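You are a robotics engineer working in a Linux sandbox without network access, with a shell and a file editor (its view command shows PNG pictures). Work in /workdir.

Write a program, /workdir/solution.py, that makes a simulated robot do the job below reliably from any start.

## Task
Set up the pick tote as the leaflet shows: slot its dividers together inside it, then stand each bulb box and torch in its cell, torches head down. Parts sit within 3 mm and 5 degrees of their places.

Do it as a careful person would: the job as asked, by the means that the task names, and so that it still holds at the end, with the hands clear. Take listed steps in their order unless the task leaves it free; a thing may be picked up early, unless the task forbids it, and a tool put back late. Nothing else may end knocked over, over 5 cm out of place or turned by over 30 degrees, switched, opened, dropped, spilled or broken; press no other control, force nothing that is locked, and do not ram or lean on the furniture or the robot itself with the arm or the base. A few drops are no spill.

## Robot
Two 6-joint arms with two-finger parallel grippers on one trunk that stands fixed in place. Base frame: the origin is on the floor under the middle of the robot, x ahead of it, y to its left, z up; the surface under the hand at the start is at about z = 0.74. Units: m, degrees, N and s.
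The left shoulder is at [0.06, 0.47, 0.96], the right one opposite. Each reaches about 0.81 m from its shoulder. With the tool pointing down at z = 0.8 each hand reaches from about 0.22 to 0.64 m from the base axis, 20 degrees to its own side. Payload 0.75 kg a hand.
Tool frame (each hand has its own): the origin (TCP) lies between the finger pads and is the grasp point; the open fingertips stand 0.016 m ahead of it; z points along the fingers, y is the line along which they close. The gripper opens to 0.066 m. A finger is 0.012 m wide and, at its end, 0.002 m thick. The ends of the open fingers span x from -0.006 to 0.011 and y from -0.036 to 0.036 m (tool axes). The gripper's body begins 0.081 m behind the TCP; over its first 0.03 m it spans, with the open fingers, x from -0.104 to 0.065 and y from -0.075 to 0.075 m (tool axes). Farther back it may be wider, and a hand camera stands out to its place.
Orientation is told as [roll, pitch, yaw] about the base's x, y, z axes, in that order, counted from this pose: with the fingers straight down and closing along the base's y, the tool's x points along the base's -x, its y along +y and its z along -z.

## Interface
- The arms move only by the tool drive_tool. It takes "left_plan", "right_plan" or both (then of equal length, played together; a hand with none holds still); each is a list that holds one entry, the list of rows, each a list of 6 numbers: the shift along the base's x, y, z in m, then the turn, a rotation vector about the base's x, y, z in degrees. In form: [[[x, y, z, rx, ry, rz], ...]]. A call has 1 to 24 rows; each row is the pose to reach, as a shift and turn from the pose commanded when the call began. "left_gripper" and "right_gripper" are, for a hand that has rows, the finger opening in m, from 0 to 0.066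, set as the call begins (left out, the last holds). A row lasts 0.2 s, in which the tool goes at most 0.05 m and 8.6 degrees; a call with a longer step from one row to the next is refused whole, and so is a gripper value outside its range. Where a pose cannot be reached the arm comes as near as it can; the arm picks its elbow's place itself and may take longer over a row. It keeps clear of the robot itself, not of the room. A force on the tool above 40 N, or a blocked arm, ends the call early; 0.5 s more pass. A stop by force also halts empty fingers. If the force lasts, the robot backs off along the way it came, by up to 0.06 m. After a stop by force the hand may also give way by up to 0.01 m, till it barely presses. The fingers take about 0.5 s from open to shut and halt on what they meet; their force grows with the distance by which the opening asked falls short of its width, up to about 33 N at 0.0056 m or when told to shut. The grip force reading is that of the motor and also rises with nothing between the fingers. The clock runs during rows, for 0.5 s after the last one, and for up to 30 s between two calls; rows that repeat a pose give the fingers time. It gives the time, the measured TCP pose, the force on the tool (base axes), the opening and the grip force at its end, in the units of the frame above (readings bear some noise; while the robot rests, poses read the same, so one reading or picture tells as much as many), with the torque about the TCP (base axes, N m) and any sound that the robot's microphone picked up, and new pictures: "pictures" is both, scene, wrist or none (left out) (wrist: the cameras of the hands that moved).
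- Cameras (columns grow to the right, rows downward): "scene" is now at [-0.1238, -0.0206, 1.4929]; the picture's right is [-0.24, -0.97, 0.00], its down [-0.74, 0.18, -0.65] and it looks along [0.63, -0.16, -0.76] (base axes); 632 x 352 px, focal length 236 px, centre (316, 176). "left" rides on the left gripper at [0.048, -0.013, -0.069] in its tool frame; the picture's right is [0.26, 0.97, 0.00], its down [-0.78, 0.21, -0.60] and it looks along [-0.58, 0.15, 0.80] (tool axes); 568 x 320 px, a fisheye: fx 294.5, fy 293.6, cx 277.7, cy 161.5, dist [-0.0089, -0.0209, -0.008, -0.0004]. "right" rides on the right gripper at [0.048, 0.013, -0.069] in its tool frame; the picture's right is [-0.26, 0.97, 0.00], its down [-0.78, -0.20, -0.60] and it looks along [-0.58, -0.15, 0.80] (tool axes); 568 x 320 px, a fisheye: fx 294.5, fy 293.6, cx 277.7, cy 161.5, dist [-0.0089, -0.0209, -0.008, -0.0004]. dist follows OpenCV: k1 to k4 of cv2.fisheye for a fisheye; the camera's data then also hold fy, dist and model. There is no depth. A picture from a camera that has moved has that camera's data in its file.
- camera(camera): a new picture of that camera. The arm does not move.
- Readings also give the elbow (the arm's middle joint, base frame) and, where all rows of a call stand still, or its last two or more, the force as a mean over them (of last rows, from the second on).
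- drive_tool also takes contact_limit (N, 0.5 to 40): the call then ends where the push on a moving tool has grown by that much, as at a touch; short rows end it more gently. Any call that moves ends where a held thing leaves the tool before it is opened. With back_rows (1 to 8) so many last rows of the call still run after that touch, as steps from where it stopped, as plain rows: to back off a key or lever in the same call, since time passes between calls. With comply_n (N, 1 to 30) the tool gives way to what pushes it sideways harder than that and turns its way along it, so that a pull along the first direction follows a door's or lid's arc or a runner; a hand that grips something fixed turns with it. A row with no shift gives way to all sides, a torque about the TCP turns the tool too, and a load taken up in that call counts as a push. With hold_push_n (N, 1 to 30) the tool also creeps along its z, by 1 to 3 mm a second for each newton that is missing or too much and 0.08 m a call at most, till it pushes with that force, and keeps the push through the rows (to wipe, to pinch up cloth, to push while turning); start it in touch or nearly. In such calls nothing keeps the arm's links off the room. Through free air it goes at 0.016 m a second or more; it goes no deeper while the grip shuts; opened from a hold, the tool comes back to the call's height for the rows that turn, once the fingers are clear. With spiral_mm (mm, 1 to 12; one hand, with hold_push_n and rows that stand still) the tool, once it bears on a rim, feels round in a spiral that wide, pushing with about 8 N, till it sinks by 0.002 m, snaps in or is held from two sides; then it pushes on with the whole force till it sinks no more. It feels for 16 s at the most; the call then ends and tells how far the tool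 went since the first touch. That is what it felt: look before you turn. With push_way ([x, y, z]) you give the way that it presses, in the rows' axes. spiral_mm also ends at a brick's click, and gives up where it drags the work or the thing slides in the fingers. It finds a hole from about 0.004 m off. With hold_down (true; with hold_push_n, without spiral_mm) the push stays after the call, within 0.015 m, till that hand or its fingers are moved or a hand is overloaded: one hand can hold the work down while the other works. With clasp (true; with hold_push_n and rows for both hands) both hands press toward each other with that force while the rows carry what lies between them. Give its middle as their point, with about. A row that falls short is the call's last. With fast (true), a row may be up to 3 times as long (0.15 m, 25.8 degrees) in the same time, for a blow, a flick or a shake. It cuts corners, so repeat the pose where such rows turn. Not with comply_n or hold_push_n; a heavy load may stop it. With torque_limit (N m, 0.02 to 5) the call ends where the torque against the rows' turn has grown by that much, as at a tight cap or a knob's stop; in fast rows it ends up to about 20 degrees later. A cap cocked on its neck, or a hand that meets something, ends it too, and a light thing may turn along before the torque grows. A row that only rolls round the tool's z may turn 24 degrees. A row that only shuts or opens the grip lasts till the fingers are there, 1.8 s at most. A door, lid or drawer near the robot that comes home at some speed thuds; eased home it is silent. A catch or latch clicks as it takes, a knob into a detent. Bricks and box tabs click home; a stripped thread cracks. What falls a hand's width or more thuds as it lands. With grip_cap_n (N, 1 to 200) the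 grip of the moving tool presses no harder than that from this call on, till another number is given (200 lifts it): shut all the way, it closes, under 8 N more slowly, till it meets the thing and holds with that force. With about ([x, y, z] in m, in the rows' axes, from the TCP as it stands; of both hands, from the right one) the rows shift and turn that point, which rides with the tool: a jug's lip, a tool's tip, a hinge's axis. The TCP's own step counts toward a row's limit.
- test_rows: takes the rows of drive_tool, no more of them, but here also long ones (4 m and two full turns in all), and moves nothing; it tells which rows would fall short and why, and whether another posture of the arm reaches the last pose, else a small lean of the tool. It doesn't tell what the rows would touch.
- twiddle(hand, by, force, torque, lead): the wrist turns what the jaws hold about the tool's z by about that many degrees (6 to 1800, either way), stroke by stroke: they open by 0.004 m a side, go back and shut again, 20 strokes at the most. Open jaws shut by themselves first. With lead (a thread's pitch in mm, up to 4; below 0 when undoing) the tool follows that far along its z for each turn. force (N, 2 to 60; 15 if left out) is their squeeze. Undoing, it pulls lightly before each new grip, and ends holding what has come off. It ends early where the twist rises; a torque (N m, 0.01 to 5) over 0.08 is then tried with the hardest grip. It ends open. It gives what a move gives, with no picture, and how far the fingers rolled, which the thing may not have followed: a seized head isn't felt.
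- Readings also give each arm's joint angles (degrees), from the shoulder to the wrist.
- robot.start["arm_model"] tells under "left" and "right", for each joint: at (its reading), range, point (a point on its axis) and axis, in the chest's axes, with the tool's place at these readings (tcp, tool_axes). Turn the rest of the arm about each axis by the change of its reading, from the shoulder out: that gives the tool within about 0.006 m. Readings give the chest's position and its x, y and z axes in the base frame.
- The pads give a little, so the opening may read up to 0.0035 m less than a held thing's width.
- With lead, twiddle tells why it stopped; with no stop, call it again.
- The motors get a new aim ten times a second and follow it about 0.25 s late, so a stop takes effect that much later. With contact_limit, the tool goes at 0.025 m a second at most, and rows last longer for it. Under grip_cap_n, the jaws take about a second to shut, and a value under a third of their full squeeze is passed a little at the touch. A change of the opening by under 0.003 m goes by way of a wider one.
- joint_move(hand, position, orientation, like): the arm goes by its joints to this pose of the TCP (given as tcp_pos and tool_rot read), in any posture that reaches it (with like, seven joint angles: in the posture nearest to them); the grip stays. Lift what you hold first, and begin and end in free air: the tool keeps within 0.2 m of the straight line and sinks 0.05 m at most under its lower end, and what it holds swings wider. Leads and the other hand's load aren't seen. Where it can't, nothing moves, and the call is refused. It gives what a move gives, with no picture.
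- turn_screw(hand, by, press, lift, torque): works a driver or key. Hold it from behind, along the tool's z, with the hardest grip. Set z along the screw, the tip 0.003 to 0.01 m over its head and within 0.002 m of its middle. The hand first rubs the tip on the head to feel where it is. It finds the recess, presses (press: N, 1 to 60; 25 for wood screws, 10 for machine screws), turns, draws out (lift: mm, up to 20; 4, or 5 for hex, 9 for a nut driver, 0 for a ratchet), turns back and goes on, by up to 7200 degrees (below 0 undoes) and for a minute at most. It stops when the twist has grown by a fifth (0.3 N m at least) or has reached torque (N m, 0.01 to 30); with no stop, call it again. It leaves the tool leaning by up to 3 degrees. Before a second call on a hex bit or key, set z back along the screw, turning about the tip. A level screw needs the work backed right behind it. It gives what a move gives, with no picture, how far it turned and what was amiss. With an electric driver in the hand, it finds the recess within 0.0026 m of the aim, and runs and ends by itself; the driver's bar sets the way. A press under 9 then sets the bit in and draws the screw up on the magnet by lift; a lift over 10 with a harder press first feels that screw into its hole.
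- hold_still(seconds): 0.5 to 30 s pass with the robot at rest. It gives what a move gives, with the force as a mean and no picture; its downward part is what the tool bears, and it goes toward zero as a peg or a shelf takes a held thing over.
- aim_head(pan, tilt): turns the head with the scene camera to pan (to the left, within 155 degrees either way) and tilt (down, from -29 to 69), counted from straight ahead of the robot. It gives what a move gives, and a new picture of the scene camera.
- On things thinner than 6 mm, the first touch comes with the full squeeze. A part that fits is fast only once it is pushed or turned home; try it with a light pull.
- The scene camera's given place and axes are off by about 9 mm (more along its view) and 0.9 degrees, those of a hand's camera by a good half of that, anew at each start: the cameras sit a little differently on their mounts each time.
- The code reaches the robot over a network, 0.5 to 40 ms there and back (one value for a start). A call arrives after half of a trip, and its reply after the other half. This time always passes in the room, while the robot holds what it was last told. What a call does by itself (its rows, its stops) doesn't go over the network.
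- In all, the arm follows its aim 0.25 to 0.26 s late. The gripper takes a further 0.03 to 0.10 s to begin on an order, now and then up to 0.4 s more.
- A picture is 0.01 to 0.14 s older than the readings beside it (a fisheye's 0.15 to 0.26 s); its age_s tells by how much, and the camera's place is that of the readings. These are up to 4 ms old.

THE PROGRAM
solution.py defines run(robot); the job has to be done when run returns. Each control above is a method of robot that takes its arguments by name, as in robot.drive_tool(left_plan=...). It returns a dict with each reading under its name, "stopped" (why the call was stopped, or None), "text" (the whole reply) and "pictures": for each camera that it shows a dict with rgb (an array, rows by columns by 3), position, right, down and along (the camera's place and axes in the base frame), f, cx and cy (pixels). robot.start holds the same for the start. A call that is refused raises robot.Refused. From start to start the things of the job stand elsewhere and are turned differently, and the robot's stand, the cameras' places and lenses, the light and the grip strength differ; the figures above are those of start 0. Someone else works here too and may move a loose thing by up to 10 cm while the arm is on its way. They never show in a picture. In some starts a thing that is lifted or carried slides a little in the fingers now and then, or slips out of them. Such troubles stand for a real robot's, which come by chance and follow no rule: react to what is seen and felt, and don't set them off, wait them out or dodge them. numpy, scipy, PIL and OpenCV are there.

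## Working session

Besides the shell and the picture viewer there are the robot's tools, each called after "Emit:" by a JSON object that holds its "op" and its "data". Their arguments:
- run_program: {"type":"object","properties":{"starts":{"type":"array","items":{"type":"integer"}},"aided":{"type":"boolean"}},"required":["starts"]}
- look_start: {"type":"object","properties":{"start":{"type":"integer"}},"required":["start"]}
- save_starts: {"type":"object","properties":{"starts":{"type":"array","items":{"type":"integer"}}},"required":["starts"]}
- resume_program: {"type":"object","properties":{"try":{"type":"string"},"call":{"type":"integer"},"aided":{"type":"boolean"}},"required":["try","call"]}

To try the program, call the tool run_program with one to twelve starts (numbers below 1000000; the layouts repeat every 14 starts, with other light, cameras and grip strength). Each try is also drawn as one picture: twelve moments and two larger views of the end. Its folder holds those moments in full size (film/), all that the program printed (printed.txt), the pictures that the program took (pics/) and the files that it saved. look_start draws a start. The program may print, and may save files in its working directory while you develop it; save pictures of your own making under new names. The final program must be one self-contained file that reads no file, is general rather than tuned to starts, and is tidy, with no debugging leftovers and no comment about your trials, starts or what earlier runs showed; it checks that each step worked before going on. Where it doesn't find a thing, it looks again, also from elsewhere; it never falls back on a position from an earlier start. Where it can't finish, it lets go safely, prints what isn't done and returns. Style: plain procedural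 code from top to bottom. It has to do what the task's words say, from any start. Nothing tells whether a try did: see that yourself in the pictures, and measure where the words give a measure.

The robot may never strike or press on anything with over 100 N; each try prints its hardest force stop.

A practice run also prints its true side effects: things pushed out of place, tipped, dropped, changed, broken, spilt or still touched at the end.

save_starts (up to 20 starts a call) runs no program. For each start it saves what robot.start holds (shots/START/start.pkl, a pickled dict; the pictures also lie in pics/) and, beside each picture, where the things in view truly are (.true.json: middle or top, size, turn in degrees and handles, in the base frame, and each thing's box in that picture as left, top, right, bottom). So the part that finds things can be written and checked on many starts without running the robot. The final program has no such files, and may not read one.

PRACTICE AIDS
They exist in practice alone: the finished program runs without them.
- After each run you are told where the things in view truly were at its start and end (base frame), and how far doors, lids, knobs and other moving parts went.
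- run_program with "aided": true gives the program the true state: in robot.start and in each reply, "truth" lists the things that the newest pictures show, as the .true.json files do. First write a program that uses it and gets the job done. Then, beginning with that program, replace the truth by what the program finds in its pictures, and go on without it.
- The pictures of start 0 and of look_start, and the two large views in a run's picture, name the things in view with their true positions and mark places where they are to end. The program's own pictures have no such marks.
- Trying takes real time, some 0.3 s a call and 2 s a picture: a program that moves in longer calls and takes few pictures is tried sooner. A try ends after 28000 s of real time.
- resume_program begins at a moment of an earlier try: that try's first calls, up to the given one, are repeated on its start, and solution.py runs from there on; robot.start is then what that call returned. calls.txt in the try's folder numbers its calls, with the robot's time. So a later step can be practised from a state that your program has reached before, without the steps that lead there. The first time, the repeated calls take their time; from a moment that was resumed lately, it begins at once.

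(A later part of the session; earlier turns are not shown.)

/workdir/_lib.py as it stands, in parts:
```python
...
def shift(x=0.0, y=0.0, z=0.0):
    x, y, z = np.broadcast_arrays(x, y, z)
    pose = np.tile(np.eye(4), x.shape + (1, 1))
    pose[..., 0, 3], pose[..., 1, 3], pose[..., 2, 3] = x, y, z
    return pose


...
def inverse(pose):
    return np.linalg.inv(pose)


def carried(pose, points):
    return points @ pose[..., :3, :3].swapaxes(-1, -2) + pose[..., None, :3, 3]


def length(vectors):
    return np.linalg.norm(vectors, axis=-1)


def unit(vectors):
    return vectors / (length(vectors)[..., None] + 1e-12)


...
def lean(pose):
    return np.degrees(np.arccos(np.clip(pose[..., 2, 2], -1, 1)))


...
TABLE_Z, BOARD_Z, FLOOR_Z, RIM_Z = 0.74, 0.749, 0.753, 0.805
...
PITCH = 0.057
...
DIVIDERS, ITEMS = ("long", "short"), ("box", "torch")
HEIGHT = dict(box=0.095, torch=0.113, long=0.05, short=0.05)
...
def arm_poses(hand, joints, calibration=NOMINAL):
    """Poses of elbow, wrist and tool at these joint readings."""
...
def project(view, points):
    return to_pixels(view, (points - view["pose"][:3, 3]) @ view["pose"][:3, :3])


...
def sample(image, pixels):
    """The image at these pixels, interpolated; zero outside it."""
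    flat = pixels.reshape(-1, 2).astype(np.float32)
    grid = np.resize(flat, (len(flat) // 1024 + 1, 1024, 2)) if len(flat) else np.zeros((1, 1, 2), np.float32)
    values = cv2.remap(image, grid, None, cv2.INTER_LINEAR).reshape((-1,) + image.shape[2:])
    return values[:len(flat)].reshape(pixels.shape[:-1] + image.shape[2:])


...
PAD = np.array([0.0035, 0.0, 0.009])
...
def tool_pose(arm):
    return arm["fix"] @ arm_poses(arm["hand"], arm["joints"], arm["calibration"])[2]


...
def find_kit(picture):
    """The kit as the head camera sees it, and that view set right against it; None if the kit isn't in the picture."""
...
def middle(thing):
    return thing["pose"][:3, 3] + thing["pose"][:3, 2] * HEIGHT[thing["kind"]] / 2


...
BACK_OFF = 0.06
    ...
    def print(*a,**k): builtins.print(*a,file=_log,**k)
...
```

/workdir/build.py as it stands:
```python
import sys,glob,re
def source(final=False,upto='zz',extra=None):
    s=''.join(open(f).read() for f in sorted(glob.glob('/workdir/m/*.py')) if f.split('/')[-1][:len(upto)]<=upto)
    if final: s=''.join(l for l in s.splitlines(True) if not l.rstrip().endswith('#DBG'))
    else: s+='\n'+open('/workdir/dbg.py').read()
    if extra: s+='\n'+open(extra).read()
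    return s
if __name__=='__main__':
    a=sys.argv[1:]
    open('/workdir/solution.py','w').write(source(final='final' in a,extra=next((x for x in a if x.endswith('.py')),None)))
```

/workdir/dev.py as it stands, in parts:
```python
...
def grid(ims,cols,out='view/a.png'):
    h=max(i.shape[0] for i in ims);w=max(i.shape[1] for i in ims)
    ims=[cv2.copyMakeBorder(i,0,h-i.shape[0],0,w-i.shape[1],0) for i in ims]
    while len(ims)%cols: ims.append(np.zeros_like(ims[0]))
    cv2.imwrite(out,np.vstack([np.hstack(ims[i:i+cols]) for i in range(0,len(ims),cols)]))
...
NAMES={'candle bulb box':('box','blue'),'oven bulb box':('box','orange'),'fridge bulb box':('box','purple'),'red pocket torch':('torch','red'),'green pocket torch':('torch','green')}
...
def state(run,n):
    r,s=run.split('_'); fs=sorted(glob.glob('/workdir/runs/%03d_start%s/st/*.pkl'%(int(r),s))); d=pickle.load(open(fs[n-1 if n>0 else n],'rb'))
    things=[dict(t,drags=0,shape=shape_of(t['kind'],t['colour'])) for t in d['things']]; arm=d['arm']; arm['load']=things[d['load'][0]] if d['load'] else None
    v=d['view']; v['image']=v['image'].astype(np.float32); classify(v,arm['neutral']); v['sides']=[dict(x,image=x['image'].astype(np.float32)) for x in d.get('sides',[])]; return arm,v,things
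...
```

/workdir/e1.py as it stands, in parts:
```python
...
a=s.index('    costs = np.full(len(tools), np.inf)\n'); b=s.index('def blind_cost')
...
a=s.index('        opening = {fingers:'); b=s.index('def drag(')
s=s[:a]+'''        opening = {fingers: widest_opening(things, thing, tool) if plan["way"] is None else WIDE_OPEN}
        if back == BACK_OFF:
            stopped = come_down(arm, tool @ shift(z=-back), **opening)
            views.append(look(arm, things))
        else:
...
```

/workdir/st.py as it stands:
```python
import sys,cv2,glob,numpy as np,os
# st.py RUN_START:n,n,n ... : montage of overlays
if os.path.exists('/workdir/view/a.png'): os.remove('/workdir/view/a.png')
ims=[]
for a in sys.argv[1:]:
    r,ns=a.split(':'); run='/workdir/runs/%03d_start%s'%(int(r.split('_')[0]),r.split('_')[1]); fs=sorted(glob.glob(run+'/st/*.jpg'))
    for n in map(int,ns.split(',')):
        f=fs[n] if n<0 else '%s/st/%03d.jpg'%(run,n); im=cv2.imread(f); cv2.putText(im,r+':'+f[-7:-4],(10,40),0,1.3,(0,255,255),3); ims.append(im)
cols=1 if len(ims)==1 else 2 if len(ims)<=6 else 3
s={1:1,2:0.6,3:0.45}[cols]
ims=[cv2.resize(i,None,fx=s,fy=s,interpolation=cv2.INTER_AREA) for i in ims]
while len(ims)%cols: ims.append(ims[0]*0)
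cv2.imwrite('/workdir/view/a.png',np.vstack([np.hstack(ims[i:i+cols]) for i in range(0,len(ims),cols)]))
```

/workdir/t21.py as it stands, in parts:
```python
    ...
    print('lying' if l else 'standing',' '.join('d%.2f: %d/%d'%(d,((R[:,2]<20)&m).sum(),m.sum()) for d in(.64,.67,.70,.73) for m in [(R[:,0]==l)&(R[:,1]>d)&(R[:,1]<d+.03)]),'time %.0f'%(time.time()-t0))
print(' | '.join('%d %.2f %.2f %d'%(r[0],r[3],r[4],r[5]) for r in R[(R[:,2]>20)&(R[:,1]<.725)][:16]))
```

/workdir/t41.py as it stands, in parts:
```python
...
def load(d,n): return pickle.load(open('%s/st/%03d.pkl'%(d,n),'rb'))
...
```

```bash
cd /workdir && export OMP_NUM_THREADS=1 && python3 t40.py runs/019_start* 2>&1 | cut -c1-220; for d in runs/019_start*; do echo $d $(grep -c ^PLAN $d/dbg.txt) $(grep "^The \|^Not\|STOP\|put:" $d/dbg.txt | cut -c1-90 | sort | uniq -c | tr -s ' ' | tr '\n' ';'); done
```

```text
019_start42 78 blue left tilt 29 true [ 2.  -0.4] 2.0 -91.0 0 est 1.4 down [array([ 1.9, -2.8]), array([ 0.9, -0.8])] [ 0.2 -0.3 -0.3  0. ]
019_start42 87 blue right tilt 29 true [-0.2 -2.6] 2.6 180.0 0 est 2.4 down [array([ 1. , -0.3])] [-0.1  0.1 -0.3 -0.1]
019_start42 103 purple right tilt 35 true [-2.3  1.5] 2.7 -90.0 0 est 2.1 down [array([0.4, 1.5])] [ 0.1  0.2 -0.   0.1]
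019_start42 129 red right tilt 24 true [2.6 0.6] 2.6  0 est 2.6 down [array([0.7, 1.9]), array([ 1.7, -0. ])] [ 0.2  0.1 -0.5 -0.1]
019_start43 73 blue right tilt 10 true [-0.2 -2.4] 2.4 91.0 0 est 1.7 down [array([1.2, 0.3])] [ 0.3  0.2 -0.2 -0. ]
019_start43 105 red right tilt 24 true [1.7 0.5] 1.8  0 est 2.0 down [array([1.6, 0.9])] [ 0.8  0.2 -0.3  0.2]
019_start45 79 orange left tilt 53 true [-2.3 -0.5] 2.4 -90.0 0 est 2.1 down [array([-1. , -1.3])] [ 0.1 -0.1  0.1  0. ]
019_start45 95 blue right tilt 30 true [-1.8  1.5] 2.4 -89.0 0 est 2.0 down [array([1. , 1.2])] [ 2.   0.2 -0.4 -0. ]
019_start48 159 orange right tilt 1 true [ 1.2 -1.4] 1.8 1.0 0 est 1.8 down [array([0.6, 0.1])] [-0.4  0.2  0.1 -0.1]
019_start50 86 blue right tilt 29 true [ 0.3 -0.1] 0.3 1.0 0 est 1.9 down [array([1.4, 0.2])] [-0.3 -0.  -0.1 -0.2]
019_start50 144 green right tilt 12 true [-1.5 -1.7] 2.3  0 est 0.9 down [array([1.8, 0.7]), array([0.3, 0. ])] [-0.3 -0.   0.1 -0. ]
019_start51 98 blue right tilt 54 true [-1.3  2.5] 2.8 179.0 0 est 2.3 down [array([0.1, 1.7])] [ 0.1  0.4 -0.2 -0.1]
019_start51 106 purple right tilt 41 true [-2.1  1.6] 2.6 -180.0 0 est 3.8 down [array([0.2, 0.4])] [ 0.5  0.  -0.1  0. ]
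019_start51 130 purple right tilt 1 true [ 0.9 -0.5] 1.0 -180.0 0 est 1.8 down [array([-0.5, -0. ])] [-1.5 -0.   0.3 -0.2]
019_start52 66 purple right tilt 10 true [-1.4 -2.5] 2.8 180.0 0 est 2.4 down [array([-0.2, -1. ])] [-0.2  0.  -0.1 -0.1]
019_start52 107 green right tilt 44 true [-1.3  1.5] 2.0  0 est 0.9 down [array([ 0.3, -1.8]), array([-0.7,  0.4])] [ 0.2 -0.1  0.2  0.2]
019_start52 116 red right tilt 36 true [1.7 1.5] 2.3  0 est 2.4 down [array([1.7, 0.3]), array([1.3, 0.2])] [ 0.1  0.2 -0.1 -0. ]
019_start53 110 green right tilt 11 true [-1.3  1.5] 2.0  0 est 1.4 down [array([-0.1,  1.3])] [-0.3  0.2 -0.1  0.1]
019_start54 57 purple left tilt 57 true [-1.3  0.5] 1.4 -93.0 0 est 3.0 down [array([ 0.1, -0.7])] [-0.9  0.  -0.  -0.1]
019_start54 74 purple right tilt 40 true [-1.9  0.5] 1.9 -90.0 0 est 3.3 down [array([0.8, 0.1])] [-0.2  0.2 -0.2 -0.2]
019_start54 82 purple right tilt 41 true [-2.   0.5] 2.1 -90.0 0 est 2.8 down [array([0.9, 0.6])] [ 0.3  0.1 -0.1 -0.1]
019_start54 90 purple right tilt 41 true [-2.2  0.4] 2.3 -90.0 0 est 3.0 down [array([0.3, 2. ]), array([0.9, 0.6])] [ 0.   0.1 -0.4  0.2]
019_start54 100 purple right tilt 41 true [-1.3 -0.6] 1.4 -90.0 0 est 2.0 down [array([ 1.5, -0.2])] [ 0.3  0.2 -0.3 -0.1]
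019_start54 174 red left tilt 12 true [2.  0.5] 2.0  0 est 1.1 down [array([0.1, 0.4])] [-0.6  0.  -0.2 -0. ]
019_start55 95 blue left tilt 29 true [-1.1  1.3] 1.7 0.0 0 est 2.0 down [array([-0.4, -0.1])] [ 0.2 -0.2 -0.1  0.2]
019_start55 127 green right tilt 24 true [1.7 1.5] 2.3  0 est 1.8 down [array([1.1, 1.4])] [ 0.1  0.2 -0.2  0.2]
105 true rms 1.4118388949008163 est rms 1.3899054438547764
runs/019_start42 16 1 The tote is set up.;
runs/019_start43 13 1 The tote is set up.;
runs/019_start44 13 1 The tote is set up.;
runs/019_start45 15 1 The tote is set up.;
runs/019_start47 13 1 The tote is set up.;
runs/019_start48 16 2 put: it doesn't go in; 1 Not in place: blue bulb box.; 1 The blue bulb box: it is not where it was put.; 1 The blue bulb box: it is not where it was.;
runs/019_start50 14 1 The tote is set up.;
runs/019_start51 18 1 The tote is set up.;
runs/019_start52 15 1 The tote is set up.;
runs/019_start53 13 1 The tote is set up.;
runs/019_start54 20 1 The red torch: it is not where it was.; 1 The red torch: the way to it is blocked.; 1 The tote is set up.;
runs/019_start55 14 1 The tote is set up.;
```

```bash
cd /workdir && grep -n "^PLAN\|^DONE\|STOP\|pinched\|gripped\|^The \|^Not\|put:" runs/019_start48/dbg.txt | cut -c1-190 | sed -n 13,70p
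```

```text
346:PLAN blue bulb box [0.61 0.03 0.76] lean 89 left cost 12.4 tilt 46 slant -0.31 [0.   0.15 0.  ]
361:   pinched 0.046
371:PLAN blue bulb box [0.61 0.18 0.76] lean 89 left cost 4.4 tilt 24 slant -0.00 None
386:DONE it is not where it was False misfit 9.00
387:The blue bulb box: it is not where it was.
397:PLAN blue bulb box [0.64 0.1  0.76] lean 90 left cost 7.7 tilt 41 slant -0.38 None
411:   gripped 0.0472 28.0 [ 3.6 -1.3  2.6 -0.1 -0.7 -0.1]
1072:  put: it doesn't go in
1687:  put: it doesn't go in
2223:DONE it is not where it was put False misfit 9.00
2224:The blue bulb box: it is not where it was put.
2275:PLAN orange bulb box [0.39 0.17 0.75] lean 0 left cost 1.9 tilt 11 slant 0.00 None
2288:   gripped 0.0408 30.2 [ 0.1  0.6 -0.5 -0.1 -0.1 -0. ]
2329:DONE None False misfit 9.00
2381:PLAN purple bulb box [ 0.43 -0.64  0.74] lean 0 right cost 0.0 tilt 0 slant -0.00 None
2395:   gripped 0.0408 29.9 [-1.3  0.6 -1.   0.   0.1 -0. ]
2442:DONE None True misfit 0.43
2493:PLAN orange bulb box [ 0.34 -0.04  0.75] lean 0 right cost 0.0 tilt 0 slant -0.00 None
2508:   gripped 0.0408 30.0 [ 0.  -0.4  0.3  0.1  0.1  0.4]
2558:DONE None True misfit 0.61
2609:PLAN blue bulb box [ 0.31 -0.36  0.75] lean 0 right cost 0.0 tilt 0 slant 0.00 None
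2624:   gripped 0.0408 30.0 [-0.5 -0.7 -0.2 -0.1 -0.  -0. ]
2664:DONE None True misfit 0.17
2716:PLAN red torch [ 0.64 -0.53  0.76] lean 94 right cost 3.8 tilt 19 slant -0.06 None
2732:   gripped 0.026 30.3 [ 2.   0.2  1.8  0.  -0.5  0.4]
2887:DONE None False misfit 9.00
2939:PLAN red torch [ 0.37 -0.37  0.77] lean 94 right cost 1.1 tilt 46 slant -0.00 None
2955:   gripped 0.0256 29.9 [ 0.7 -1.3  1.   0.  -0.2 -0.1]
2997:DONE None True misfit 0.59
3049:PLAN green torch [ 0.58 -0.27  0.75] lean 0 right cost 0.0 tilt 0 slant 0.00 None
3067:   gripped 0.026 30.5 [ 0.6  0.4 -0.7  0.1  0.1  0. ]
3207:DONE None True misfit 0.12
3259:PLAN red torch [ 0.51 -0.56  0.75] lean 0 right cost 0.0 tilt 0 slant 0.00 None
3274:   gripped 0.026 30.3 [ 0.1 -0.3  0.4 -0.1  0.2  0.1]
3315:DONE None True misfit 0.22
3367:PLAN green torch [ 0.53 -0.47  0.75] lean 0 right cost 0.0 tilt 0 slant -0.00 None
3382:   gripped 0.026 30.1 [ 1.  -0.4  1.  -0.  -0.1 -0. ]
3424:DONE None True misfit 0.30
3886:Not in place: blue bulb box.
```

```bash
cd /workdir && sed -n 346,470p runs/019_start48/dbg.txt | grep -v "settle\|anchor\|tote " | cut -c1-170; cat t33.py | head -20; cat t40.py
```

```text
PLAN blue bulb box [0.61 0.03 0.76] lean 89 left cost 12.4 tilt 46 slant -0.31 [0.   0.15 0.  ]
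  look 49 left t=455 [-47.  43.  60.  40.  44. -76.] w 0.0660
      track blue 61/68 [ 0.1 -0.1  0.1  0.2  0.   0. ]
      track blue 64/70 [-0.1 -0.3  0.3  0.2  0.   0.2]
      track blue 64/70 [-0.1 -0.3  0.2  0.2  0.   0.2]
  look 50 left t=459 [-47.  53.  64.  53.  34. -93.] w 0.0660
      track blue 632/659 [ 0.8  0.   0.7 -0.6 -0.2  0. ]
      track blue 625/657 [ 0.9  0.   0.6 -0.7 -0.2  0. ]
   pinched 0.046
   search blue [0.62 0.18 0.74] lean 7 value 0.45 share 0.71 fit 0.49 merit 1.20
   search blue [0.61 0.18 0.77] lean 96 value 0.57 share 0.73 fit 0.82 merit 1.55
  look 51 left t=488 [-31.  36.  63.  18.  62.  46.] w 0.0656
  look 52 left t=493 [-16.  49.  39. -15.  77. 128.] w 0.0656
   search blue [0.61 0.18 0.76] lean 94 value 6.50 share 0.81 fit 0.96 merit 1.77
PLAN blue bulb box [0.61 0.18 0.76] lean 89 left cost 4.4 tilt 24 slant -0.00 None
  look 53 left t=502 [-35.  46.  51.  22.  70. 132.] w 0.0656
      track blue 203/203 [-0.4 -0.1 -0.6  0.2 -0.3  0. ]
      track blue 201/201 [ 0.  -0.5 -2.3 -0.8 -1.4  0. ]
  look 54 left t=506 [-35.  50.  58.  24.  59. 127.] w 0.0616
      track blue 202/479 [ 0.  -0.  -0.2 -0.  -0.1  0. ]
      track blue 201/479 [ 0.5 -0.4 -1.2 -1.1 -1.2  0. ]
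      track blue 201/479 [ 0.5 -0.4 -1.2 -1.1 -1.2  0. ]
      track blue 201/479 [ 0.5 -0.5 -1.2 -1.1 -1.2  0. ]
      track blue 201/479 [ 0.5 -0.5 -1.3 -1.2 -1.2  0. ]
      track blue 201/479 [ 0.5 -0.5 -1.3 -1.1 -1.2  0. ]
DONE it is not where it was False misfit 9.00
The blue bulb box: it is not where it was.
   search blue [0.66 0.1  0.74] lean 10 value 0.43 share 0.72 fit 0.62 merit 1.34
   search blue [0.64 0.1  0.77] lean 95 value 0.53 share 0.72 fit 0.91 merit 1.62
  look 55 left t=523 [-31.  57.  25.  -1.  74. -67.] w 0.0656
  look 56 left t=532 [-29.  57.  27.   3.  72. 116.] w 0.0656
   search blue [0.64 0.1  0.76] lean 95 value 7.11 share 0.87 fit 0.97 merit 1.84
PLAN blue bulb box [0.64 0.1  0.76] lean 90 left cost 7.7 tilt 41 slant -0.38 None
  look 57 left t=546 [-36.  41.  62.  21.  41. -59.] w 0.0656
      track blue 76/76 [-0.2  0.4 -0.1 -0.4 -0.1  0. ]
      track blue 74/74 [-1.   0.5  0.6  0.1  0.   0.1]
  look 58 left t=551 [-36.  49.  69.  31.  26. -71.] w 0.0616
      track blue 508/537 [ 1.2  0.1  0.3  0.6 -0.3  0.2]
      track blue 482/512 [ 1.4  0.1  0.2  0.6 -0.3  0.3]
   gripped 0.0472 28.0 [ 3.6 -1.3  2.6 -0.1 -0.7 -0.1]
  look 59 left t=563 [-35.  52.  41.  19.  51. -54.] w 0.0420
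      track blue 82/547 [-0.  -0.1 -0.4  0.1 -0.3  0.1]
      track blue 82/554 [ 0.8 -0.3 -1.3 -0.5  1.3 -0.4]
      track blue 102/554 [ 0.6 -1.2 -2.2 -0.4 -0.1  0.3]
      track blue 102/554 [ 1.2 -1.3 -2.3 -0.3 -0.6  0.4]
      track blue 99/552 [ 0.7 -1.2 -2.3 -0.3 -0.1  0.2]
      track blue 100/556 [ 0.6 -1.2 -2.2 -0.4 -0.   0.4]
      track blue 65/550 [-0.  -0.1 -0.2 -0.   0.   0. ]
      track blue 74/551 [-2.7 -0.3  0.5 -0.3  2.9 -1.4]
      track blue 90/549 [-2.1 -0.2  1.4 -1.4  6.6 -2.4]
      track blue 98/545 [-2.5  0.   1.2 -0.8  5.7 -2.3]
      track blue 114/555 [-1.4 -0.5  0.1 -1.7 11.  -4.2]
      track blue 117/532 [-0.4  1.7  4.7  0.3 -6.9  2.2]
      track blue 44/368 [-0.  -0.  -0.1 -0.  -0.   0. ]
      track blue 89/465 [ 1.4 -0.6 -1.5 -0.3 -0.4  0.4]
      track blue 85/464 [ 2.2 -0.5 -1.7 -0.2 -0.3  0.2]
      track blue 43/412 [-3.3  1.6  5.9 -0.7  3.7 -1.2]
      track blue 83/461 [ 1.7 -0.7 -1.5 -0.2 -0.3  0.3]
      track blue 95/499 [ 1.9 -0.7 -1.7 -0.7 -1.5  0.9]
      track blue 43/573 [-0.  -0.1 -0.2  0.   0.  -0. ]
      track blue 87/574 [-4.   0.   0.7 -0.2  0.6 -0.7]
      track blue 103/541 [-3.4  2.4  6.8 -0.9  1.6 -0.8]
      track blue 109/546 [-3.5  2.2  6.7 -0.3  0.5 -0.3]
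      track blue 116/583 [-6.5 -2.2 -2.3 -2.2  5.6 -2.6]
      track blue 118/528 [-3.4  2.5  7.1 -1.2  4.1 -1.9]
      track blue 45/401 [ 0.  -0.   0.1 -0.   0.   0. ]
      track blue 44/403 [-0.2 -0.   0.2 -0.1  0.2  0. ]
      track blue 49/407 [-0.8  0.4  2.9 -0.5  0.8  0.2]
      track blue 47/410 [-1.1  0.4  2.8 -0.4  0.8  0.2]
      track blue 46/411 [-1.5  0.6  4.  -0.5  1.3  0. ]
      track blue 46/416 [-1.8  0.4  2.8 -0.4  1.3 -0.2]
      track blue 43/595 [-0.  -0.1 -0.1 -0.  -0.   0. ]
      track blue 119/555 [ 1.8 -0.5 -0.1 -0.6 -9.   3.9]
      track blue 125/559 [-1.2 -0.5  0.7 -0.6 -9.   3.7]
      track blue 122/553 [ 1.6 -0.5 -0.1 -0.7 -8.8  3.8]
      track blue 119/555 [ 1.8 -0.5 -0.1 -0.6 -9.   3.9]
      track blue 129/562 [-1.  -0.4  0.6 -0.5 -9.3  3.8]
      track blue 44/402 [-0.   0.1  0.2 -0.   0.1 -0. ]
      track blue 71/411 [-1.5 -0.9  0.7 -0.2 -0.4  1. ]
      track blue 67/411 [-1.1 -0.9  0.7 -0.4 -0.1  1. ]
      track blue 62/396 [ 3.2 -2.  -4.5 -0.2  0.3  0.4]
      track blue 68/417 [-3.  -0.8  0.8 -0.3 -0.7  0.9]
      track blue 68/397 [ 3.5 -2.  -4.5 -0.1  0.1  0.6]
      swings [0.66 0.22 0.19 0.22 0.11 0.23 0.17]
  look 60 left t=575 [-50.  38.  63. -36.  67.  50.] w 0.0412
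      track blue 91/530 [-0.1 -0.  -0.2 -0.3 -0.   0.1]
      track blue 105/539 [-0.6 -0.2 -0.7 -0.7  0.5  0.5]
      track blue 112/544 [-1.8 -2.4 -3.9 -2.5 -0.1  0.8]
      track blue 109/546 [-1.6 -2.1 -3.4  0.5  0.3  0.6]
      track blue 111/530 [-1.3  1.3 -3.   0.4  0.5  0.2]
      track blue 109/522 [-1.4  1.  -3.4  0.2  0.1  0.2]
      track blue 62/539 [-0.  -0.1 -0.1  0.1  0.  -0. ]
      track blue 95/542 [ 0.2  1.9  0.7  4.6  0.  -1.9]
      track blue 117/547 [-0.6  0.  -0.6 10.6  0.1 -2.9]
      track blue 117/547 [-0.6  0.1 -0.6 10.6  0.1 -2.9]
from dev import *
# t33.py run n.. : truth of items near the load / tote
run=sys.argv[1]
for n in map(int,sys.argv[2:]):
    arm,v,T=state(run,n); ld=arm['load']
    print(n,'est',ld and (ld['colour'],(middle(ld)*1e3).round(1),round(lean(ld['pose']),1)),'tote',(T[2]['pose'][:2,3]*1e3).round(1),round(heading(T[2]['pose']),1),'board',(T[1]['pose'][:2,3]*1e3).round(1))
    for t in v.get('truth') or []:
        if ('box' in t['name'] or 'torch' in t['name'] or t['name']=='pick tote') and length(np.array(t['centre'][:2])-(middle(ld)[:2] if ld else tool_pose(arm)[:2,3]))<0.13: print('    ',t['name'],t['centre'],t['yaw'],t['tilt'])
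from dev import *
import re
# t40.py rundirs : placements: estimate vs truth (relative to the long divider)
def load(d,n): return pickle.load(open('%s/st/%03d.pkl'%(d,n),'rb'))
def rel(tr,colour,near):
    ld=[t for t in tr if t['name']=='pick tote'] ; it=[t for t in tr if NAMES.get(t['name'],(0,0))[1]==colour]
    if not ld or not it: return None
    F=shift(*ld[0]['centre'][:2])@spin('z',ld[0]['yaw']+90)@shift(0.0028); P=[carried(inverse(F),np.array([t['centre']]))[0] for t in it]
    k=np.argmin([length(p[:2]-near[:2]) for p in P]); return P[k],it[k]
alls=[]
for d in sys.argv[1:]:
    n=0
    for l in open(d+'/dbg.txt'):
        if l.startswith('  look'): n=int(l.split()[1])
        if l.startswith('PLAN'): plan=l.split(); tilt=l.split('tilt')[1].split()[0]; down=[]
        if l.startswith('    down'): down.append(np.array(re.findall(r'-?\d+\.\d*',l),float))
        if l.startswith('DONE None True') and plan[2]!='divider':
            s=load(d,n); T=s['things']; F=T[2]['pose']; 
            tool=s['arm']['fix']@arm_poses(s['arm']['hand'],s['arm']['joints'],s['arm']['calibration'])[2]; at=(tool@shift(z=BACK_OFF))[:3,3]
            th=min([t for t in T if t['colour']==plan[1] and t['kind'] in ITEMS],key=lambda t:length(t['pose'][:2,3]-at[:2]))
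            g=carried(inverse(F),th['pose'][None,:3,3])[0]; r=rel(s['view']['truth'],plan[1],g)
            if r is None: continue
            e=(r[0]-g)[:2]*1e3; m=float(l.split()[-1]); alls.append((length(e),m,th['kind']=='box'))
            if m>0.6 or length(e)>1.9 or os.environ.get('V'): print(d[5:],n,plan[1],s['arm']['hand'],'tilt %d'%(180-lean(tool)),'true',e.round(1),'%.1f'%length(e),r[1]['yaw'] if th['kind']=='box' else '',r[1]['tilt'],'est %.1f'%(3*m),'down',[x[:2] for x in down][-2:],down[-1][2:])
a=np.array(alls); print(len(a),'true rms',np.sqrt((a[:,0]**2).mean()),'est rms',3*np.sqrt((a[:,1]**2).mean()))
```

```bash
cd /workdir && export OMP_NUM_THREADS=1 && cat > t45.py <<'EOF'
from dev import *
run=sys.argv[1]; col=sys.argv[2]
for n in map(int,sys.argv[3:]):
    arm,v,T=state(run,n)
    print(n,'est',[((middle(t)*1e3).round(0).tolist(),round(lean(t['pose']))) for t in T if t['colour']==col and t['kind'] in ITEMS],'tool',(tool_pose(arm)[:3,3]*1e3).round(0),'true',[(t['centre'],t['yaw'],t['tilt']) for t in v.get('truth') or [] if NAMES.get(t['name'],(0,0))[1]==col], 'board',(T[1]['pose'][:2,3]*1e3).round(0))
EOF
python3 t45.py 19_48 blue 50 51 52 53 54 55 56 57 58 59 60 61 62; python3 st.py 19_48:53,54,58,59,60,61
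```

```text
50 est [([311.0, -363.0, 796.0], 0), ([650.0, 48.0, 761.0], 90)] tool [574.  48. 818.] true [([0.311, -0.358, 0.796], 59.0, 0), ([0.648, 0.054, 0.761], 117.0, 90)] board [ 443. -185.]
51 est [([311.0, -363.0, 796.0], 0), ([653.0, 187.0, 766.0], 92)] tool [593. 211. 945.] true [([0.311, -0.358, 0.796], 59.0, 0), ([0.654, 0.195, 0.761], 102.0, 90)] board [ 443. -185.]
52 est [([311.0, -363.0, 796.0], 0), ([653.0, 187.0, 766.0], 92)] tool [641. 248. 946.] true [([0.311, -0.358, 0.796], 59.0, 0), ([0.654, 0.195, 0.761], 102.0, 90)] board [ 443. -185.]
53 est [([311.0, -363.0, 796.0], 0), ([657.0, 190.0, 761.0], 90)] tool [593. 178. 910.] true [([0.311, -0.358, 0.796], 59.0, 0), ([0.654, 0.195, 0.761], 102.0, 90)] board [ 443. -185.]
54 est [([311.0, -363.0, 796.0], 0), ([656.0, 190.0, 760.0], 90)] tool [593. 176. 832.] true [([0.311, -0.358, 0.796], 59.0, 0), ([0.686, 0.111, 0.761], 99.0, 90)] board [ 443. -185.]
55 est [([311.0, -363.0, 796.0], 0), ([683.0, 103.0, 765.0], 91)] tool [625. 121. 937.] true [([0.311, -0.358, 0.796], 59.0, 0), ([0.686, 0.111, 0.761], 99.0, 90)] board [ 443. -185.]
56 est [([311.0, -363.0, 796.0], 0), ([683.0, 103.0, 765.0], 91)] tool [645. 152. 932.] true [([0.311, -0.358, 0.796], 59.0, 0), ([0.686, 0.111, 0.761], 99.0, 90)] board [ 443. -185.]
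57 est [([311.0, -363.0, 796.0], 0), ([688.0, 105.0, 761.0], 90)] tool [614. 118. 933.] true [([0.311, -0.358, 0.796], 59.0, 0), ([0.686, 0.111, 0.761], 99.0, 90)] board [ 443. -185.]
58 est [([311.0, -363.0, 796.0], 0), ([688.0, 105.0, 761.0], 90)] tool [612. 119. 819.] true [([0.311, -0.358, 0.796], 59.0, 0), ([0.686, 0.111, 0.761], 99.0, 90)] board [ 443. -185.]
59 est [([311.0, -363.0, 796.0], 0), ([688.0, 106.0, 920.0], 90)] tool [653. 107. 937.] true [([0.311, -0.358, 0.796], 59.0, 0), ([0.687, 0.113, 0.916], 101.0, 90)] board [ 443. -185.]
60 est [([311.0, -363.0, 796.0], 0), ([343.0, -81.0, 928.0], 90)] tool [348. -47. 945.] true [([0.311, -0.358, 0.796], 59.0, 0), ([0.342, -0.077, 0.924], 2.0, 90)] board [ 443. -185.]
61 est [([311.0, -363.0, 796.0], 0), ([342.0, -79.0, 826.0], 90)] tool [348. -45. 843.] true [([0.311, -0.358, 0.796], 59.0, 0), ([0.342, -0.075, 0.822], 1.0, 90)] board [ 443. -185.]
62 est [([311.0, -363.0, 796.0], 0), ([342.0, -79.0, 808.0], 90)] tool [348. -45. 825.] true [([0.311, -0.358, 0.796], 59.0, 0), ([0.342, -0.075, 0.804], 1.0, 90)] board [ 443. -185.]
```

View /workdir/view/a.png

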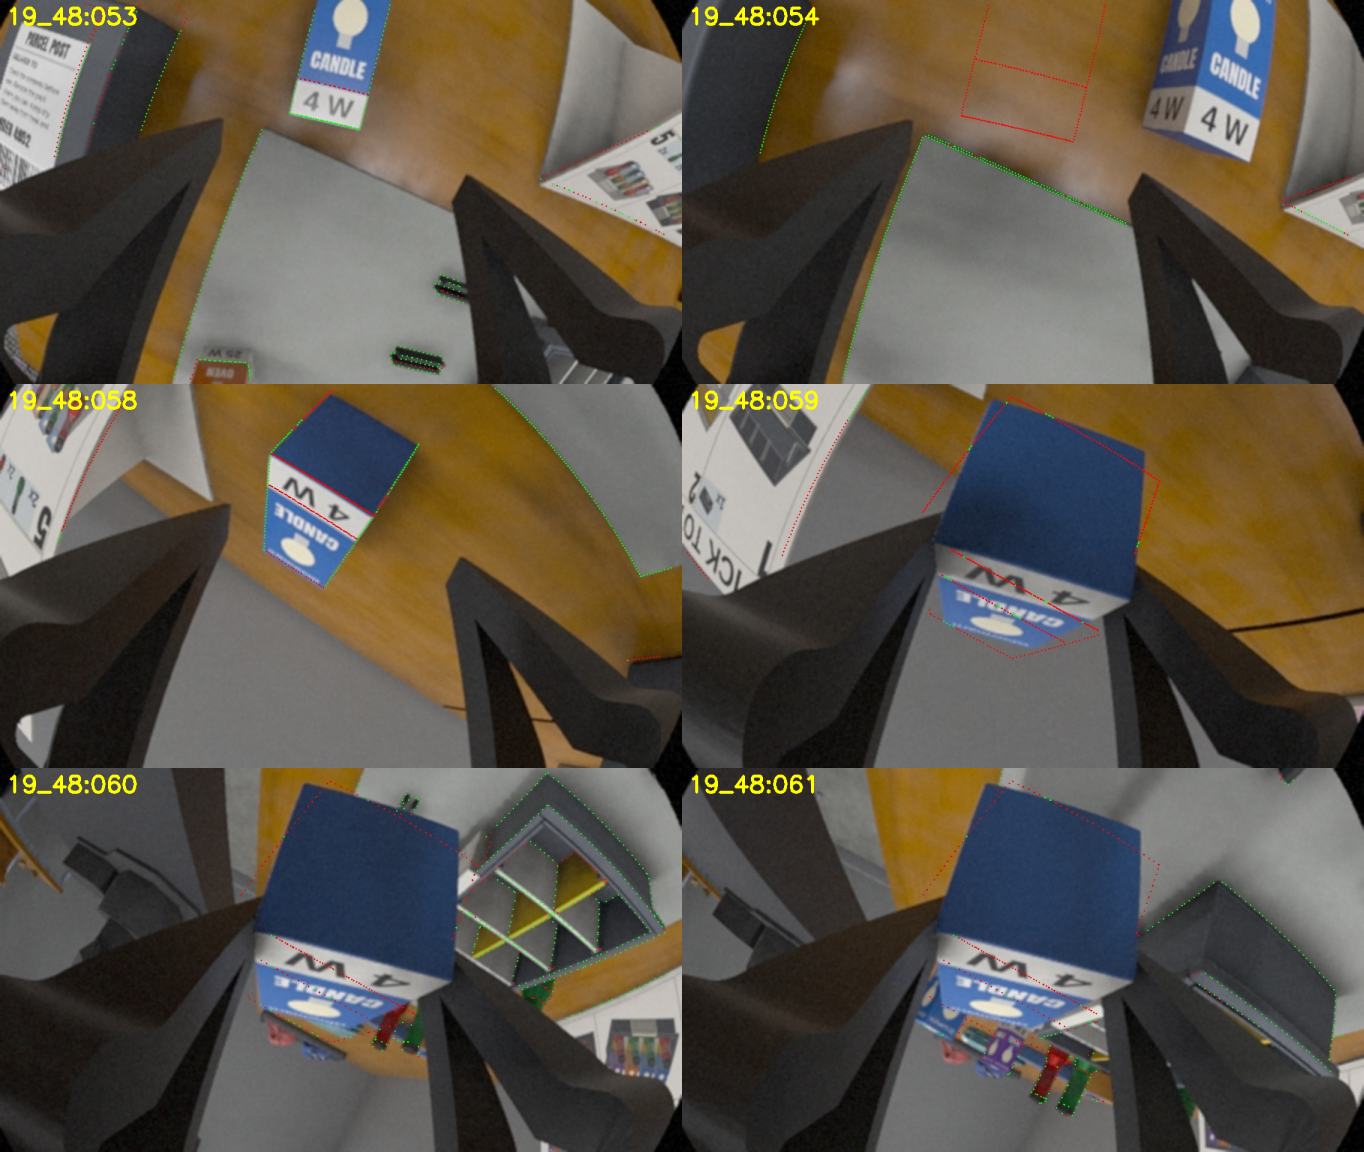

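```bash
cd /workdir && export OMP_NUM_THREADS=1 && grep -n "look \|put:\|lowered\|down \|^DONE" runs/019_start48/dbg.txt | awk -F: '$1>470 && $1<2230' | cut -c1-120 | grep -v "look" | head -40; grep -n "def table_shape" -A8 m/b_shapes.py; grep -n "look " runs/019_start48/dbg.txt | awk -F: '$1>2100 && $1<2240'
```

```text
598:    lowered 0.04 [-1.1  1.  -2.   0.4  0.2 -0. ] [-5.6, 5.3, 1.4]
645:    lowered 0.0035 [ 2.  -2.5  5.2 -0.7 -0.3  0.1] [-4.2, 4.1, 3.7]
740:    lowered 0.04 [-1.5  1.4 -3.4  0.2  0.3 -0.1] [-0.5, 1.1, 2.4]
787:    lowered 0.0035 [ 0.7 -1.8  5.2 -0.6 -0.2 -0.3] [-4.0, 5.5, 5.2]
882:    lowered 0.04 [-0.8 -0.7 -1.7 -0.   0.2  0. ] [-1.5, 0.9, 2.5]
929:    lowered 0.0035 [ 0.2 -0.6  5.2 -0.5  0.3  0.2] [-4.7, 5.0, 8.2]
1024:    lowered 0.04 [-0.7  0.6 -4.   0.3  0.1 -0. ] [0.3, -0.1, 2.3]
1071:    lowered 0.0035 [ 2.  -2.   5.3 -0.7 -0.2  0.4] [-1.6, 2.6, 6.2]
1072:  put: it doesn't go in
1213:    lowered 0.04 [-1.5  0.8 -2.1 -0.1  0.3 -0.1] [2.0, 0.0, 2.3]
1260:    lowered 0.0035 [-0.3 -0.1  5.8 -0.4  0.4  0.1] [-5.8, 2.4, 15.6]
1355:    lowered 0.04 [-1.3  0.5 -2.5  0.1  0.2 -0. ] [1.5, 0.3, 1.5]
1402:    lowered 0.0035 [ 0.  -0.9  5.8 -0.6  0.3  0.2] [-6.5, 1.9, 17.2]
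1497:    lowered 0.04 [-1.1  0.3 -3.4  0.2  0.1 -0. ] [1.0, 0.4, 2.2]
1544:    lowered 0.0035 [ 1.3 -0.8  5.8 -0.6  0.1  0.1] [-5.8, 1.3, 19.3]
1639:    lowered 0.04 [-1.7  0.6 -3.8  0.2  0.7  0. ] [-4.8, -0.2, 1.2]
1686:    lowered 0.0035 [ 0.1 -0.4  5.8 -0.5  0.2  0.2] [-5.9, 0.4, 17.8]
1687:  put: it doesn't go in
1828:    lowered 0.04 [ 0.7 -0.5 -1.3  0.1 -0.1  0.3] [0.5, 0.5, 1.5]
1875:    lowered 0.0035 [ 1.2  0.   5.7 -0.3 -0.3 -0.1] [-5.6, -1.1, 11.3]
1970:    lowered 0.04 [-0.   0.6 -3.   0.   0.2 -0. ] [0.8, 0.3, 1.4]
2017:    lowered 0.0035 [-0.3  0.2  4.5 -0.4  0.   0. ] [-3.6, 1.4, 11.4]
2112:    lowered 0.04 [ 0.  -0.1 -2.9  0.2 -0.1 -0. ] [1.0, -0.4, 1.0]
2159:    lowered 0.0035 [ 0.1  1.3  3.3 -0.3 -0.   0.2] [-6.2, -0.1, 11.5]
2212:    down [ 0.3  3.5  0.9  0.  -0.3 -0.1]
2213:    down [ 1.1  0.3 -0.4 -0.3 -0.   0.1]
2223:DONE it is not where it was put False misfit 9.00
99:def table_shape():
100-    """The table's top, with patches only on the strip round the board."""
101-    shape = make_shape([block(-0.25, 0.55, -1.0, 1.0, -0.04, TABLE_Z - BOARD_Z, "wood")], 5000)
102-    return only_patches(shape, (np.abs(shape["points"][:, :2]) < BOARD_HALF + 0.045).all(1))
103-
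104-
105-def long_shape():
106-    ends = [-0.1115] + [k + s for k in (-PITCH, 0, PITCH) for s in (-0.002, 0.002)] + [0.1115]
107-    return make_shape([card(ends[0], ends[-1], 0, 0.0245, 0, "yellow")]
2115:  look 95 left t=832 [  8.  45.  86. -14.  89. 132.] w 0.0408
2167:  look 96 left t=842 [  8.  45.  86. -14.  89. 132.] w 0.0408
2216:  look 97 left t=855 [ 10.  47.  75. -13.  98. 131.] w 0.0620
2229:  look 98 left t=869 [-40. -10. 127.  31.  72. -28.] w 0.0660
2232:  look 99 left t=874 [-29.  23.  84.  17.  98. -69.] w 0.0660
```

```bash
cd /workdir && export OMP_NUM_THREADS=1 && python3 t45.py 19_48 blue 94 96 97 | cut -c1-330; python3 st.py 19_48:92,96,97 >/dev/null; cp view/a.png view/b.png; python3 - <<'EOF'
from dev import *
ims=[cv2.imread('runs/019_start48/pics/005_scene.png'),cv2.imread('runs/019_start54/pics/005_scene.png'),cv2.imread('runs/019_start47/pics/005_scene.png'),cv2.imread('runs/019_start44/pics/005_scene.png')]
ims=[cv2.resize((255*(i/255.)**0.7).astype(np.uint8),None,fx=1.2,fy=1.2) for i in ims]
grid(ims,2)
EOF
```

```text
94 est [([311.0, -363.0, 796.0], 0), ([403.0, 440.0, 798.0], 90)] tool [425. 466. 815.] true [([0.311, -0.358, 0.796], 59.0, 0), ([0.4, 0.444, 0.795], -30.0, 87)] board [ 443. -185.]
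96 est [([311.0, -363.0, 796.0], 0), ([404.0, 442.0, 766.0], 90)] tool [426. 468. 783.] true [([0.311, -0.358, 0.796], 59.0, 0), ([0.401, 0.444, 0.767], -30.0, 80)] board [ 443. -185.]
97 est [([311.0, -363.0, 796.0], 0), ([403.0, 440.0, 761.0], 90)] tool [456. 490. 812.] true [([0.311, -0.358, 0.796], 59.0, 0), ([0.504, 0.591, 0.021], 99.0, 90)] board [ 443. -185.][ WARN:0@0.364] global loadsave.cpp:275 findDecoder imread_('runs/019_start44/pics/005_scene.png'): can't open/read file: check file path/integrity
Traceback (most recent call last):
  File "<stdin>", line 3, in <module>
TypeError: unsupported operand type(s) for /: 'NoneType' and 'float'
```

View /workdir/view/a.png

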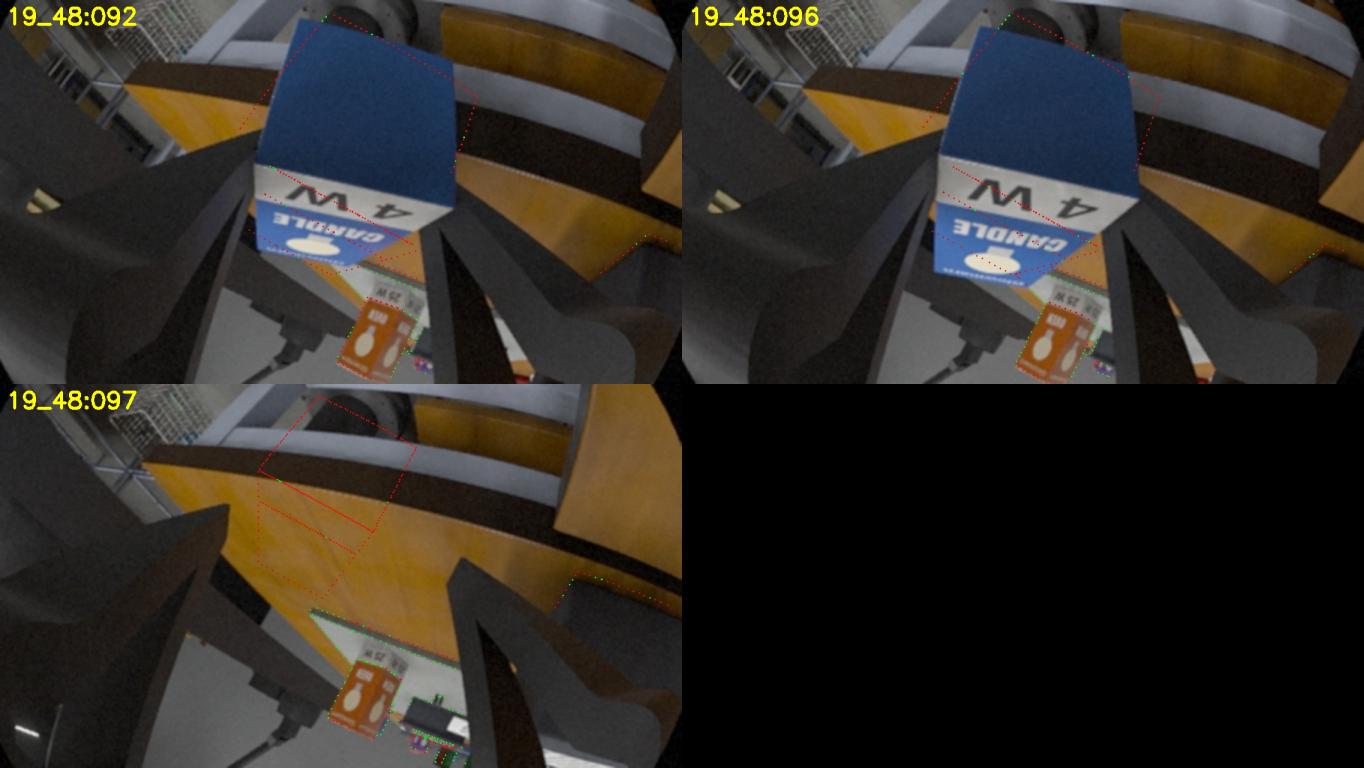

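```bash
cd /workdir && export OMP_NUM_THREADS=1 && cat > t46.py <<'EOF'
from dev import *
from PIL import Image
ims=[]
for s in (48,54,47,44,45,50):
    f=sorted(glob.glob(f'runs/019_start{s}/pics/*_scene.png'))[1]
    m=json.load(open(f[:-4]+'.json')); m['rgb']=np.array(Image.open(f).convert('RGB'))
    K,v=find_kit(m); B=K[1]['pose']
    x,y=np.mgrid[0.5:-0.3:-0.003,0.85:-0.85:-0.003]
    P=carried(B,np.stack([x,y,0*x+TABLE_Z-BOARD_Z],-1).reshape(-1,3))
    im=sample(v['image'],project(v,P)).reshape(x.shape+(3,)); im=(255*(np.clip(im,0,255)/255)**0.65).astype(np.uint8)[...,::-1].copy()
    for yy in (-0.6,-0.5,0.5,0.6): cv2.line(im,(int((0.85-yy)/0.003),0),(int((0.85-yy)/0.003),300),(0,255,0) if abs(yy)==0.5 else (0,0,255),1)
    for xx in (-0.2,0.3): cv2.line(im,(0,int((0.5-xx)/0.003)),(600,int((0.5-xx)/0.003)),(0,255,0),1)
    cv2.putText(im,'%d %.2f %.2f'%(s,*B[:2,3]),(5,15),0,0.5,(0,255,255),1)
    ims.append(im)
grid(ims,2)
EOF
python3 t46.py | tail -1
```

```text
kit [ 0.44 -0.03  0.75] -1.4155861548080082 0.7328849243061316
```

View /workdir/view/a.png

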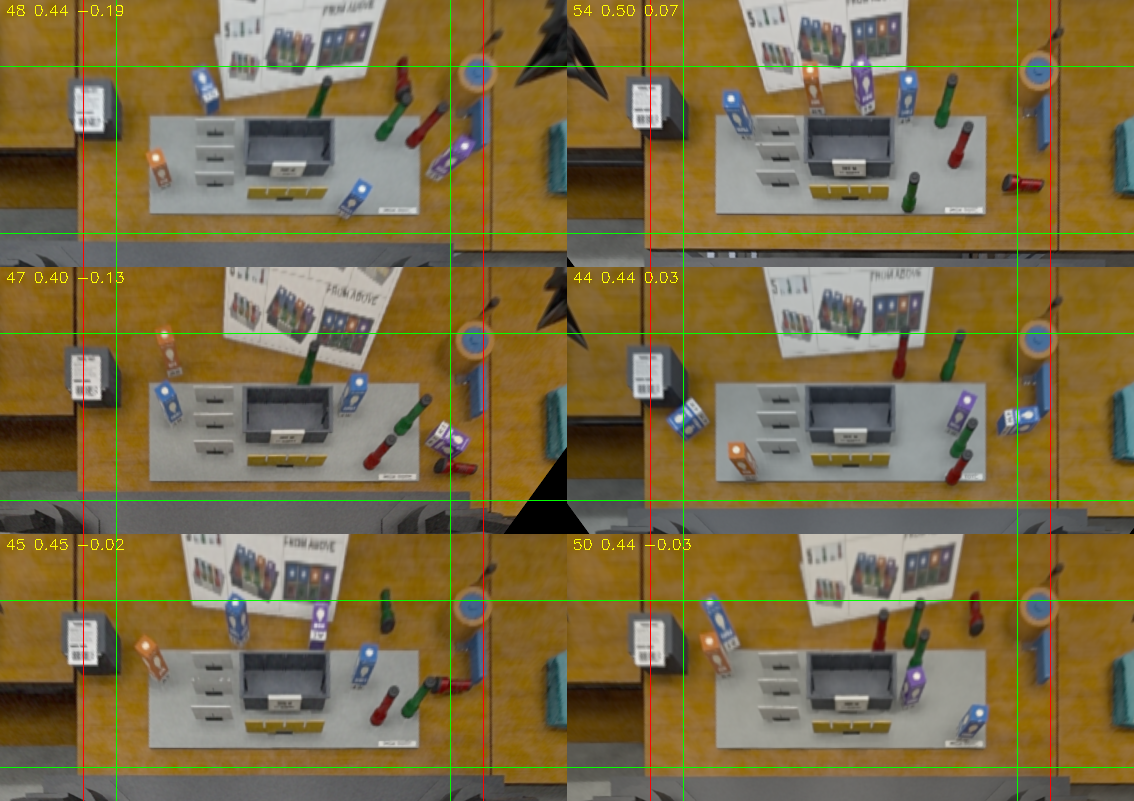

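```bash
cd /workdir && export OMP_NUM_THREADS=1 && cat > t47.py <<'EOF'
from dev import *
import re
# release displacement in the tool's horizontal frame (u = where the fingers point / away from camera, w = closing line)
def load(d,n): return pickle.load(open('%s/st/%03d.pkl'%(d,n),'rb'))
rows=[]
for d in sys.argv[1:]:
    n=0
    for l in open(d+'/dbg.txt'):
        if l.startswith('  look'): n=int(l.split()[1])
        if l.startswith('PLAN'): plan=l.split(); down=[]; low=None
        if l.startswith('    lowered 0.0035'): low=np.array(re.findall(r'-?\d+\.\d*',l),float)[1:]
        if l.startswith('    down'): down.append(np.array(re.findall(r'-?\d+\.\d*',l),float))
        if l.startswith('DONE None True') and plan[2]!='divider':
            s=load(d,n); T=s['things']; F=T[2]['pose']; a=s['arm']
            tool=a['fix']@arm_poses(a['hand'],a['joints'],a['calibration'])[2]; at=(tool@shift(z=BACK_OFF))[:3,3]
            th=min([t for t in T if t['colour']==plan[1] and t['kind'] in ITEMS],key=lambda t:length(t['pose'][:2,3]-at[:2]))
            c=carried(inverse(F),(th['pose']@shift(z=HEIGHT[th['kind']]/2))[None,:3,3])[0]
            g=np.array([np.sign(c[0])*PITCH/2,(np.floor(c[1]/PITCH)+0.5)*PITCH]); e=F[:2,:2]@(c[:2]-g)*1e3
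            w=unit(tool[:3,1]*[1,1,0])[:2]; u=np.array([-w[1],w[0]]); u*=np.sign(u@(-tool[:2,0]*-tool[2,2]+tool[:2,2]*1e-3)) or 1
            tilt=np.degrees(np.arctan2(tool[:2,2]@u,-tool[2,2])); H=HEIGHT[th['kind']]/2*1e3
            dn=down[-1]; dc=dn[:2]+np.array([np.radians(dn[4]),-np.radians(dn[3])])*H
            p=load(d,n-1); ih=p['arm']['in_hand']; gh=(inverse(ih)@np.r_[PAD,1])[2]
            rows.append((th['kind']=='box',tilt,gh*1e3,dc@u,dc@w,e@u,e@w,dn[2],a['hand']=='left',s['arm']['opening']*1e3,len(down),int(d[-2:]),n))
R=np.array(rows); pickle.dump(R,open('/tmp/R.pkl','wb'))
for box in (1,0):
    r=R[R[:,0]==box]; r=r[np.argsort(r[:,1])]
    print('box' if box else 'torch',len(r),'down rms',np.sqrt((r[:,3:5]**2).mean(0)),'final rms',np.sqrt((r[:,5:7]**2).mean(0)),'jump mean',(r[:,5:7]-r[:,3:5]).mean(0),'sd',(r[:,5:7]-r[:,3:5]).std(0))
import matplotlib; matplotlib.use('Agg'); import matplotlib.pyplot as P
f,ax=P.subplots(2,3,figsize=(15,8))
for i,box in enumerate((1,0)):
    r=R[R[:,0]==box]
    ax[i,0].scatter(r[:,1],r[:,5]-r[:,3],c=r[:,7]); ax[i,0].set_title('jump u vs tilt'); ax[i,1].scatter(r[:,3],r[:,5],c=r[:,7]); ax[i,1].set_title('final u vs down u'); ax[i,2].scatter(r[:,4],r[:,6],c=r[:,8]); ax[i,2].set_title('final w vs down w')
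for x in ax.flat: x.grid()
P.tight_layout(); P.savefig('view/a.png',dpi=80)
EOF
python3 t47.py runs/019_start* runs/018_start{32,39,35,28,29}
```

```text
box 81 down rms [0.65 0.66] final rms [0.21 0.3 ] jump mean [-0.36  0.17] sd [0.64 0.7 ]
torch 72 down rms [0.62 0.58] final rms [0.2  0.22] jump mean [-0.05  0.17] sd [0.68 0.6 ]Traceback (most recent call last):
  File "/workdir/t47.py", line 28, in <module>
    import matplotlib; matplotlib.use('Agg'); import matplotlib.pyplot as P
    ^^^^^^^^^^^^^^^^^
ModuleNotFoundError: No module named 'matplotlib'
```

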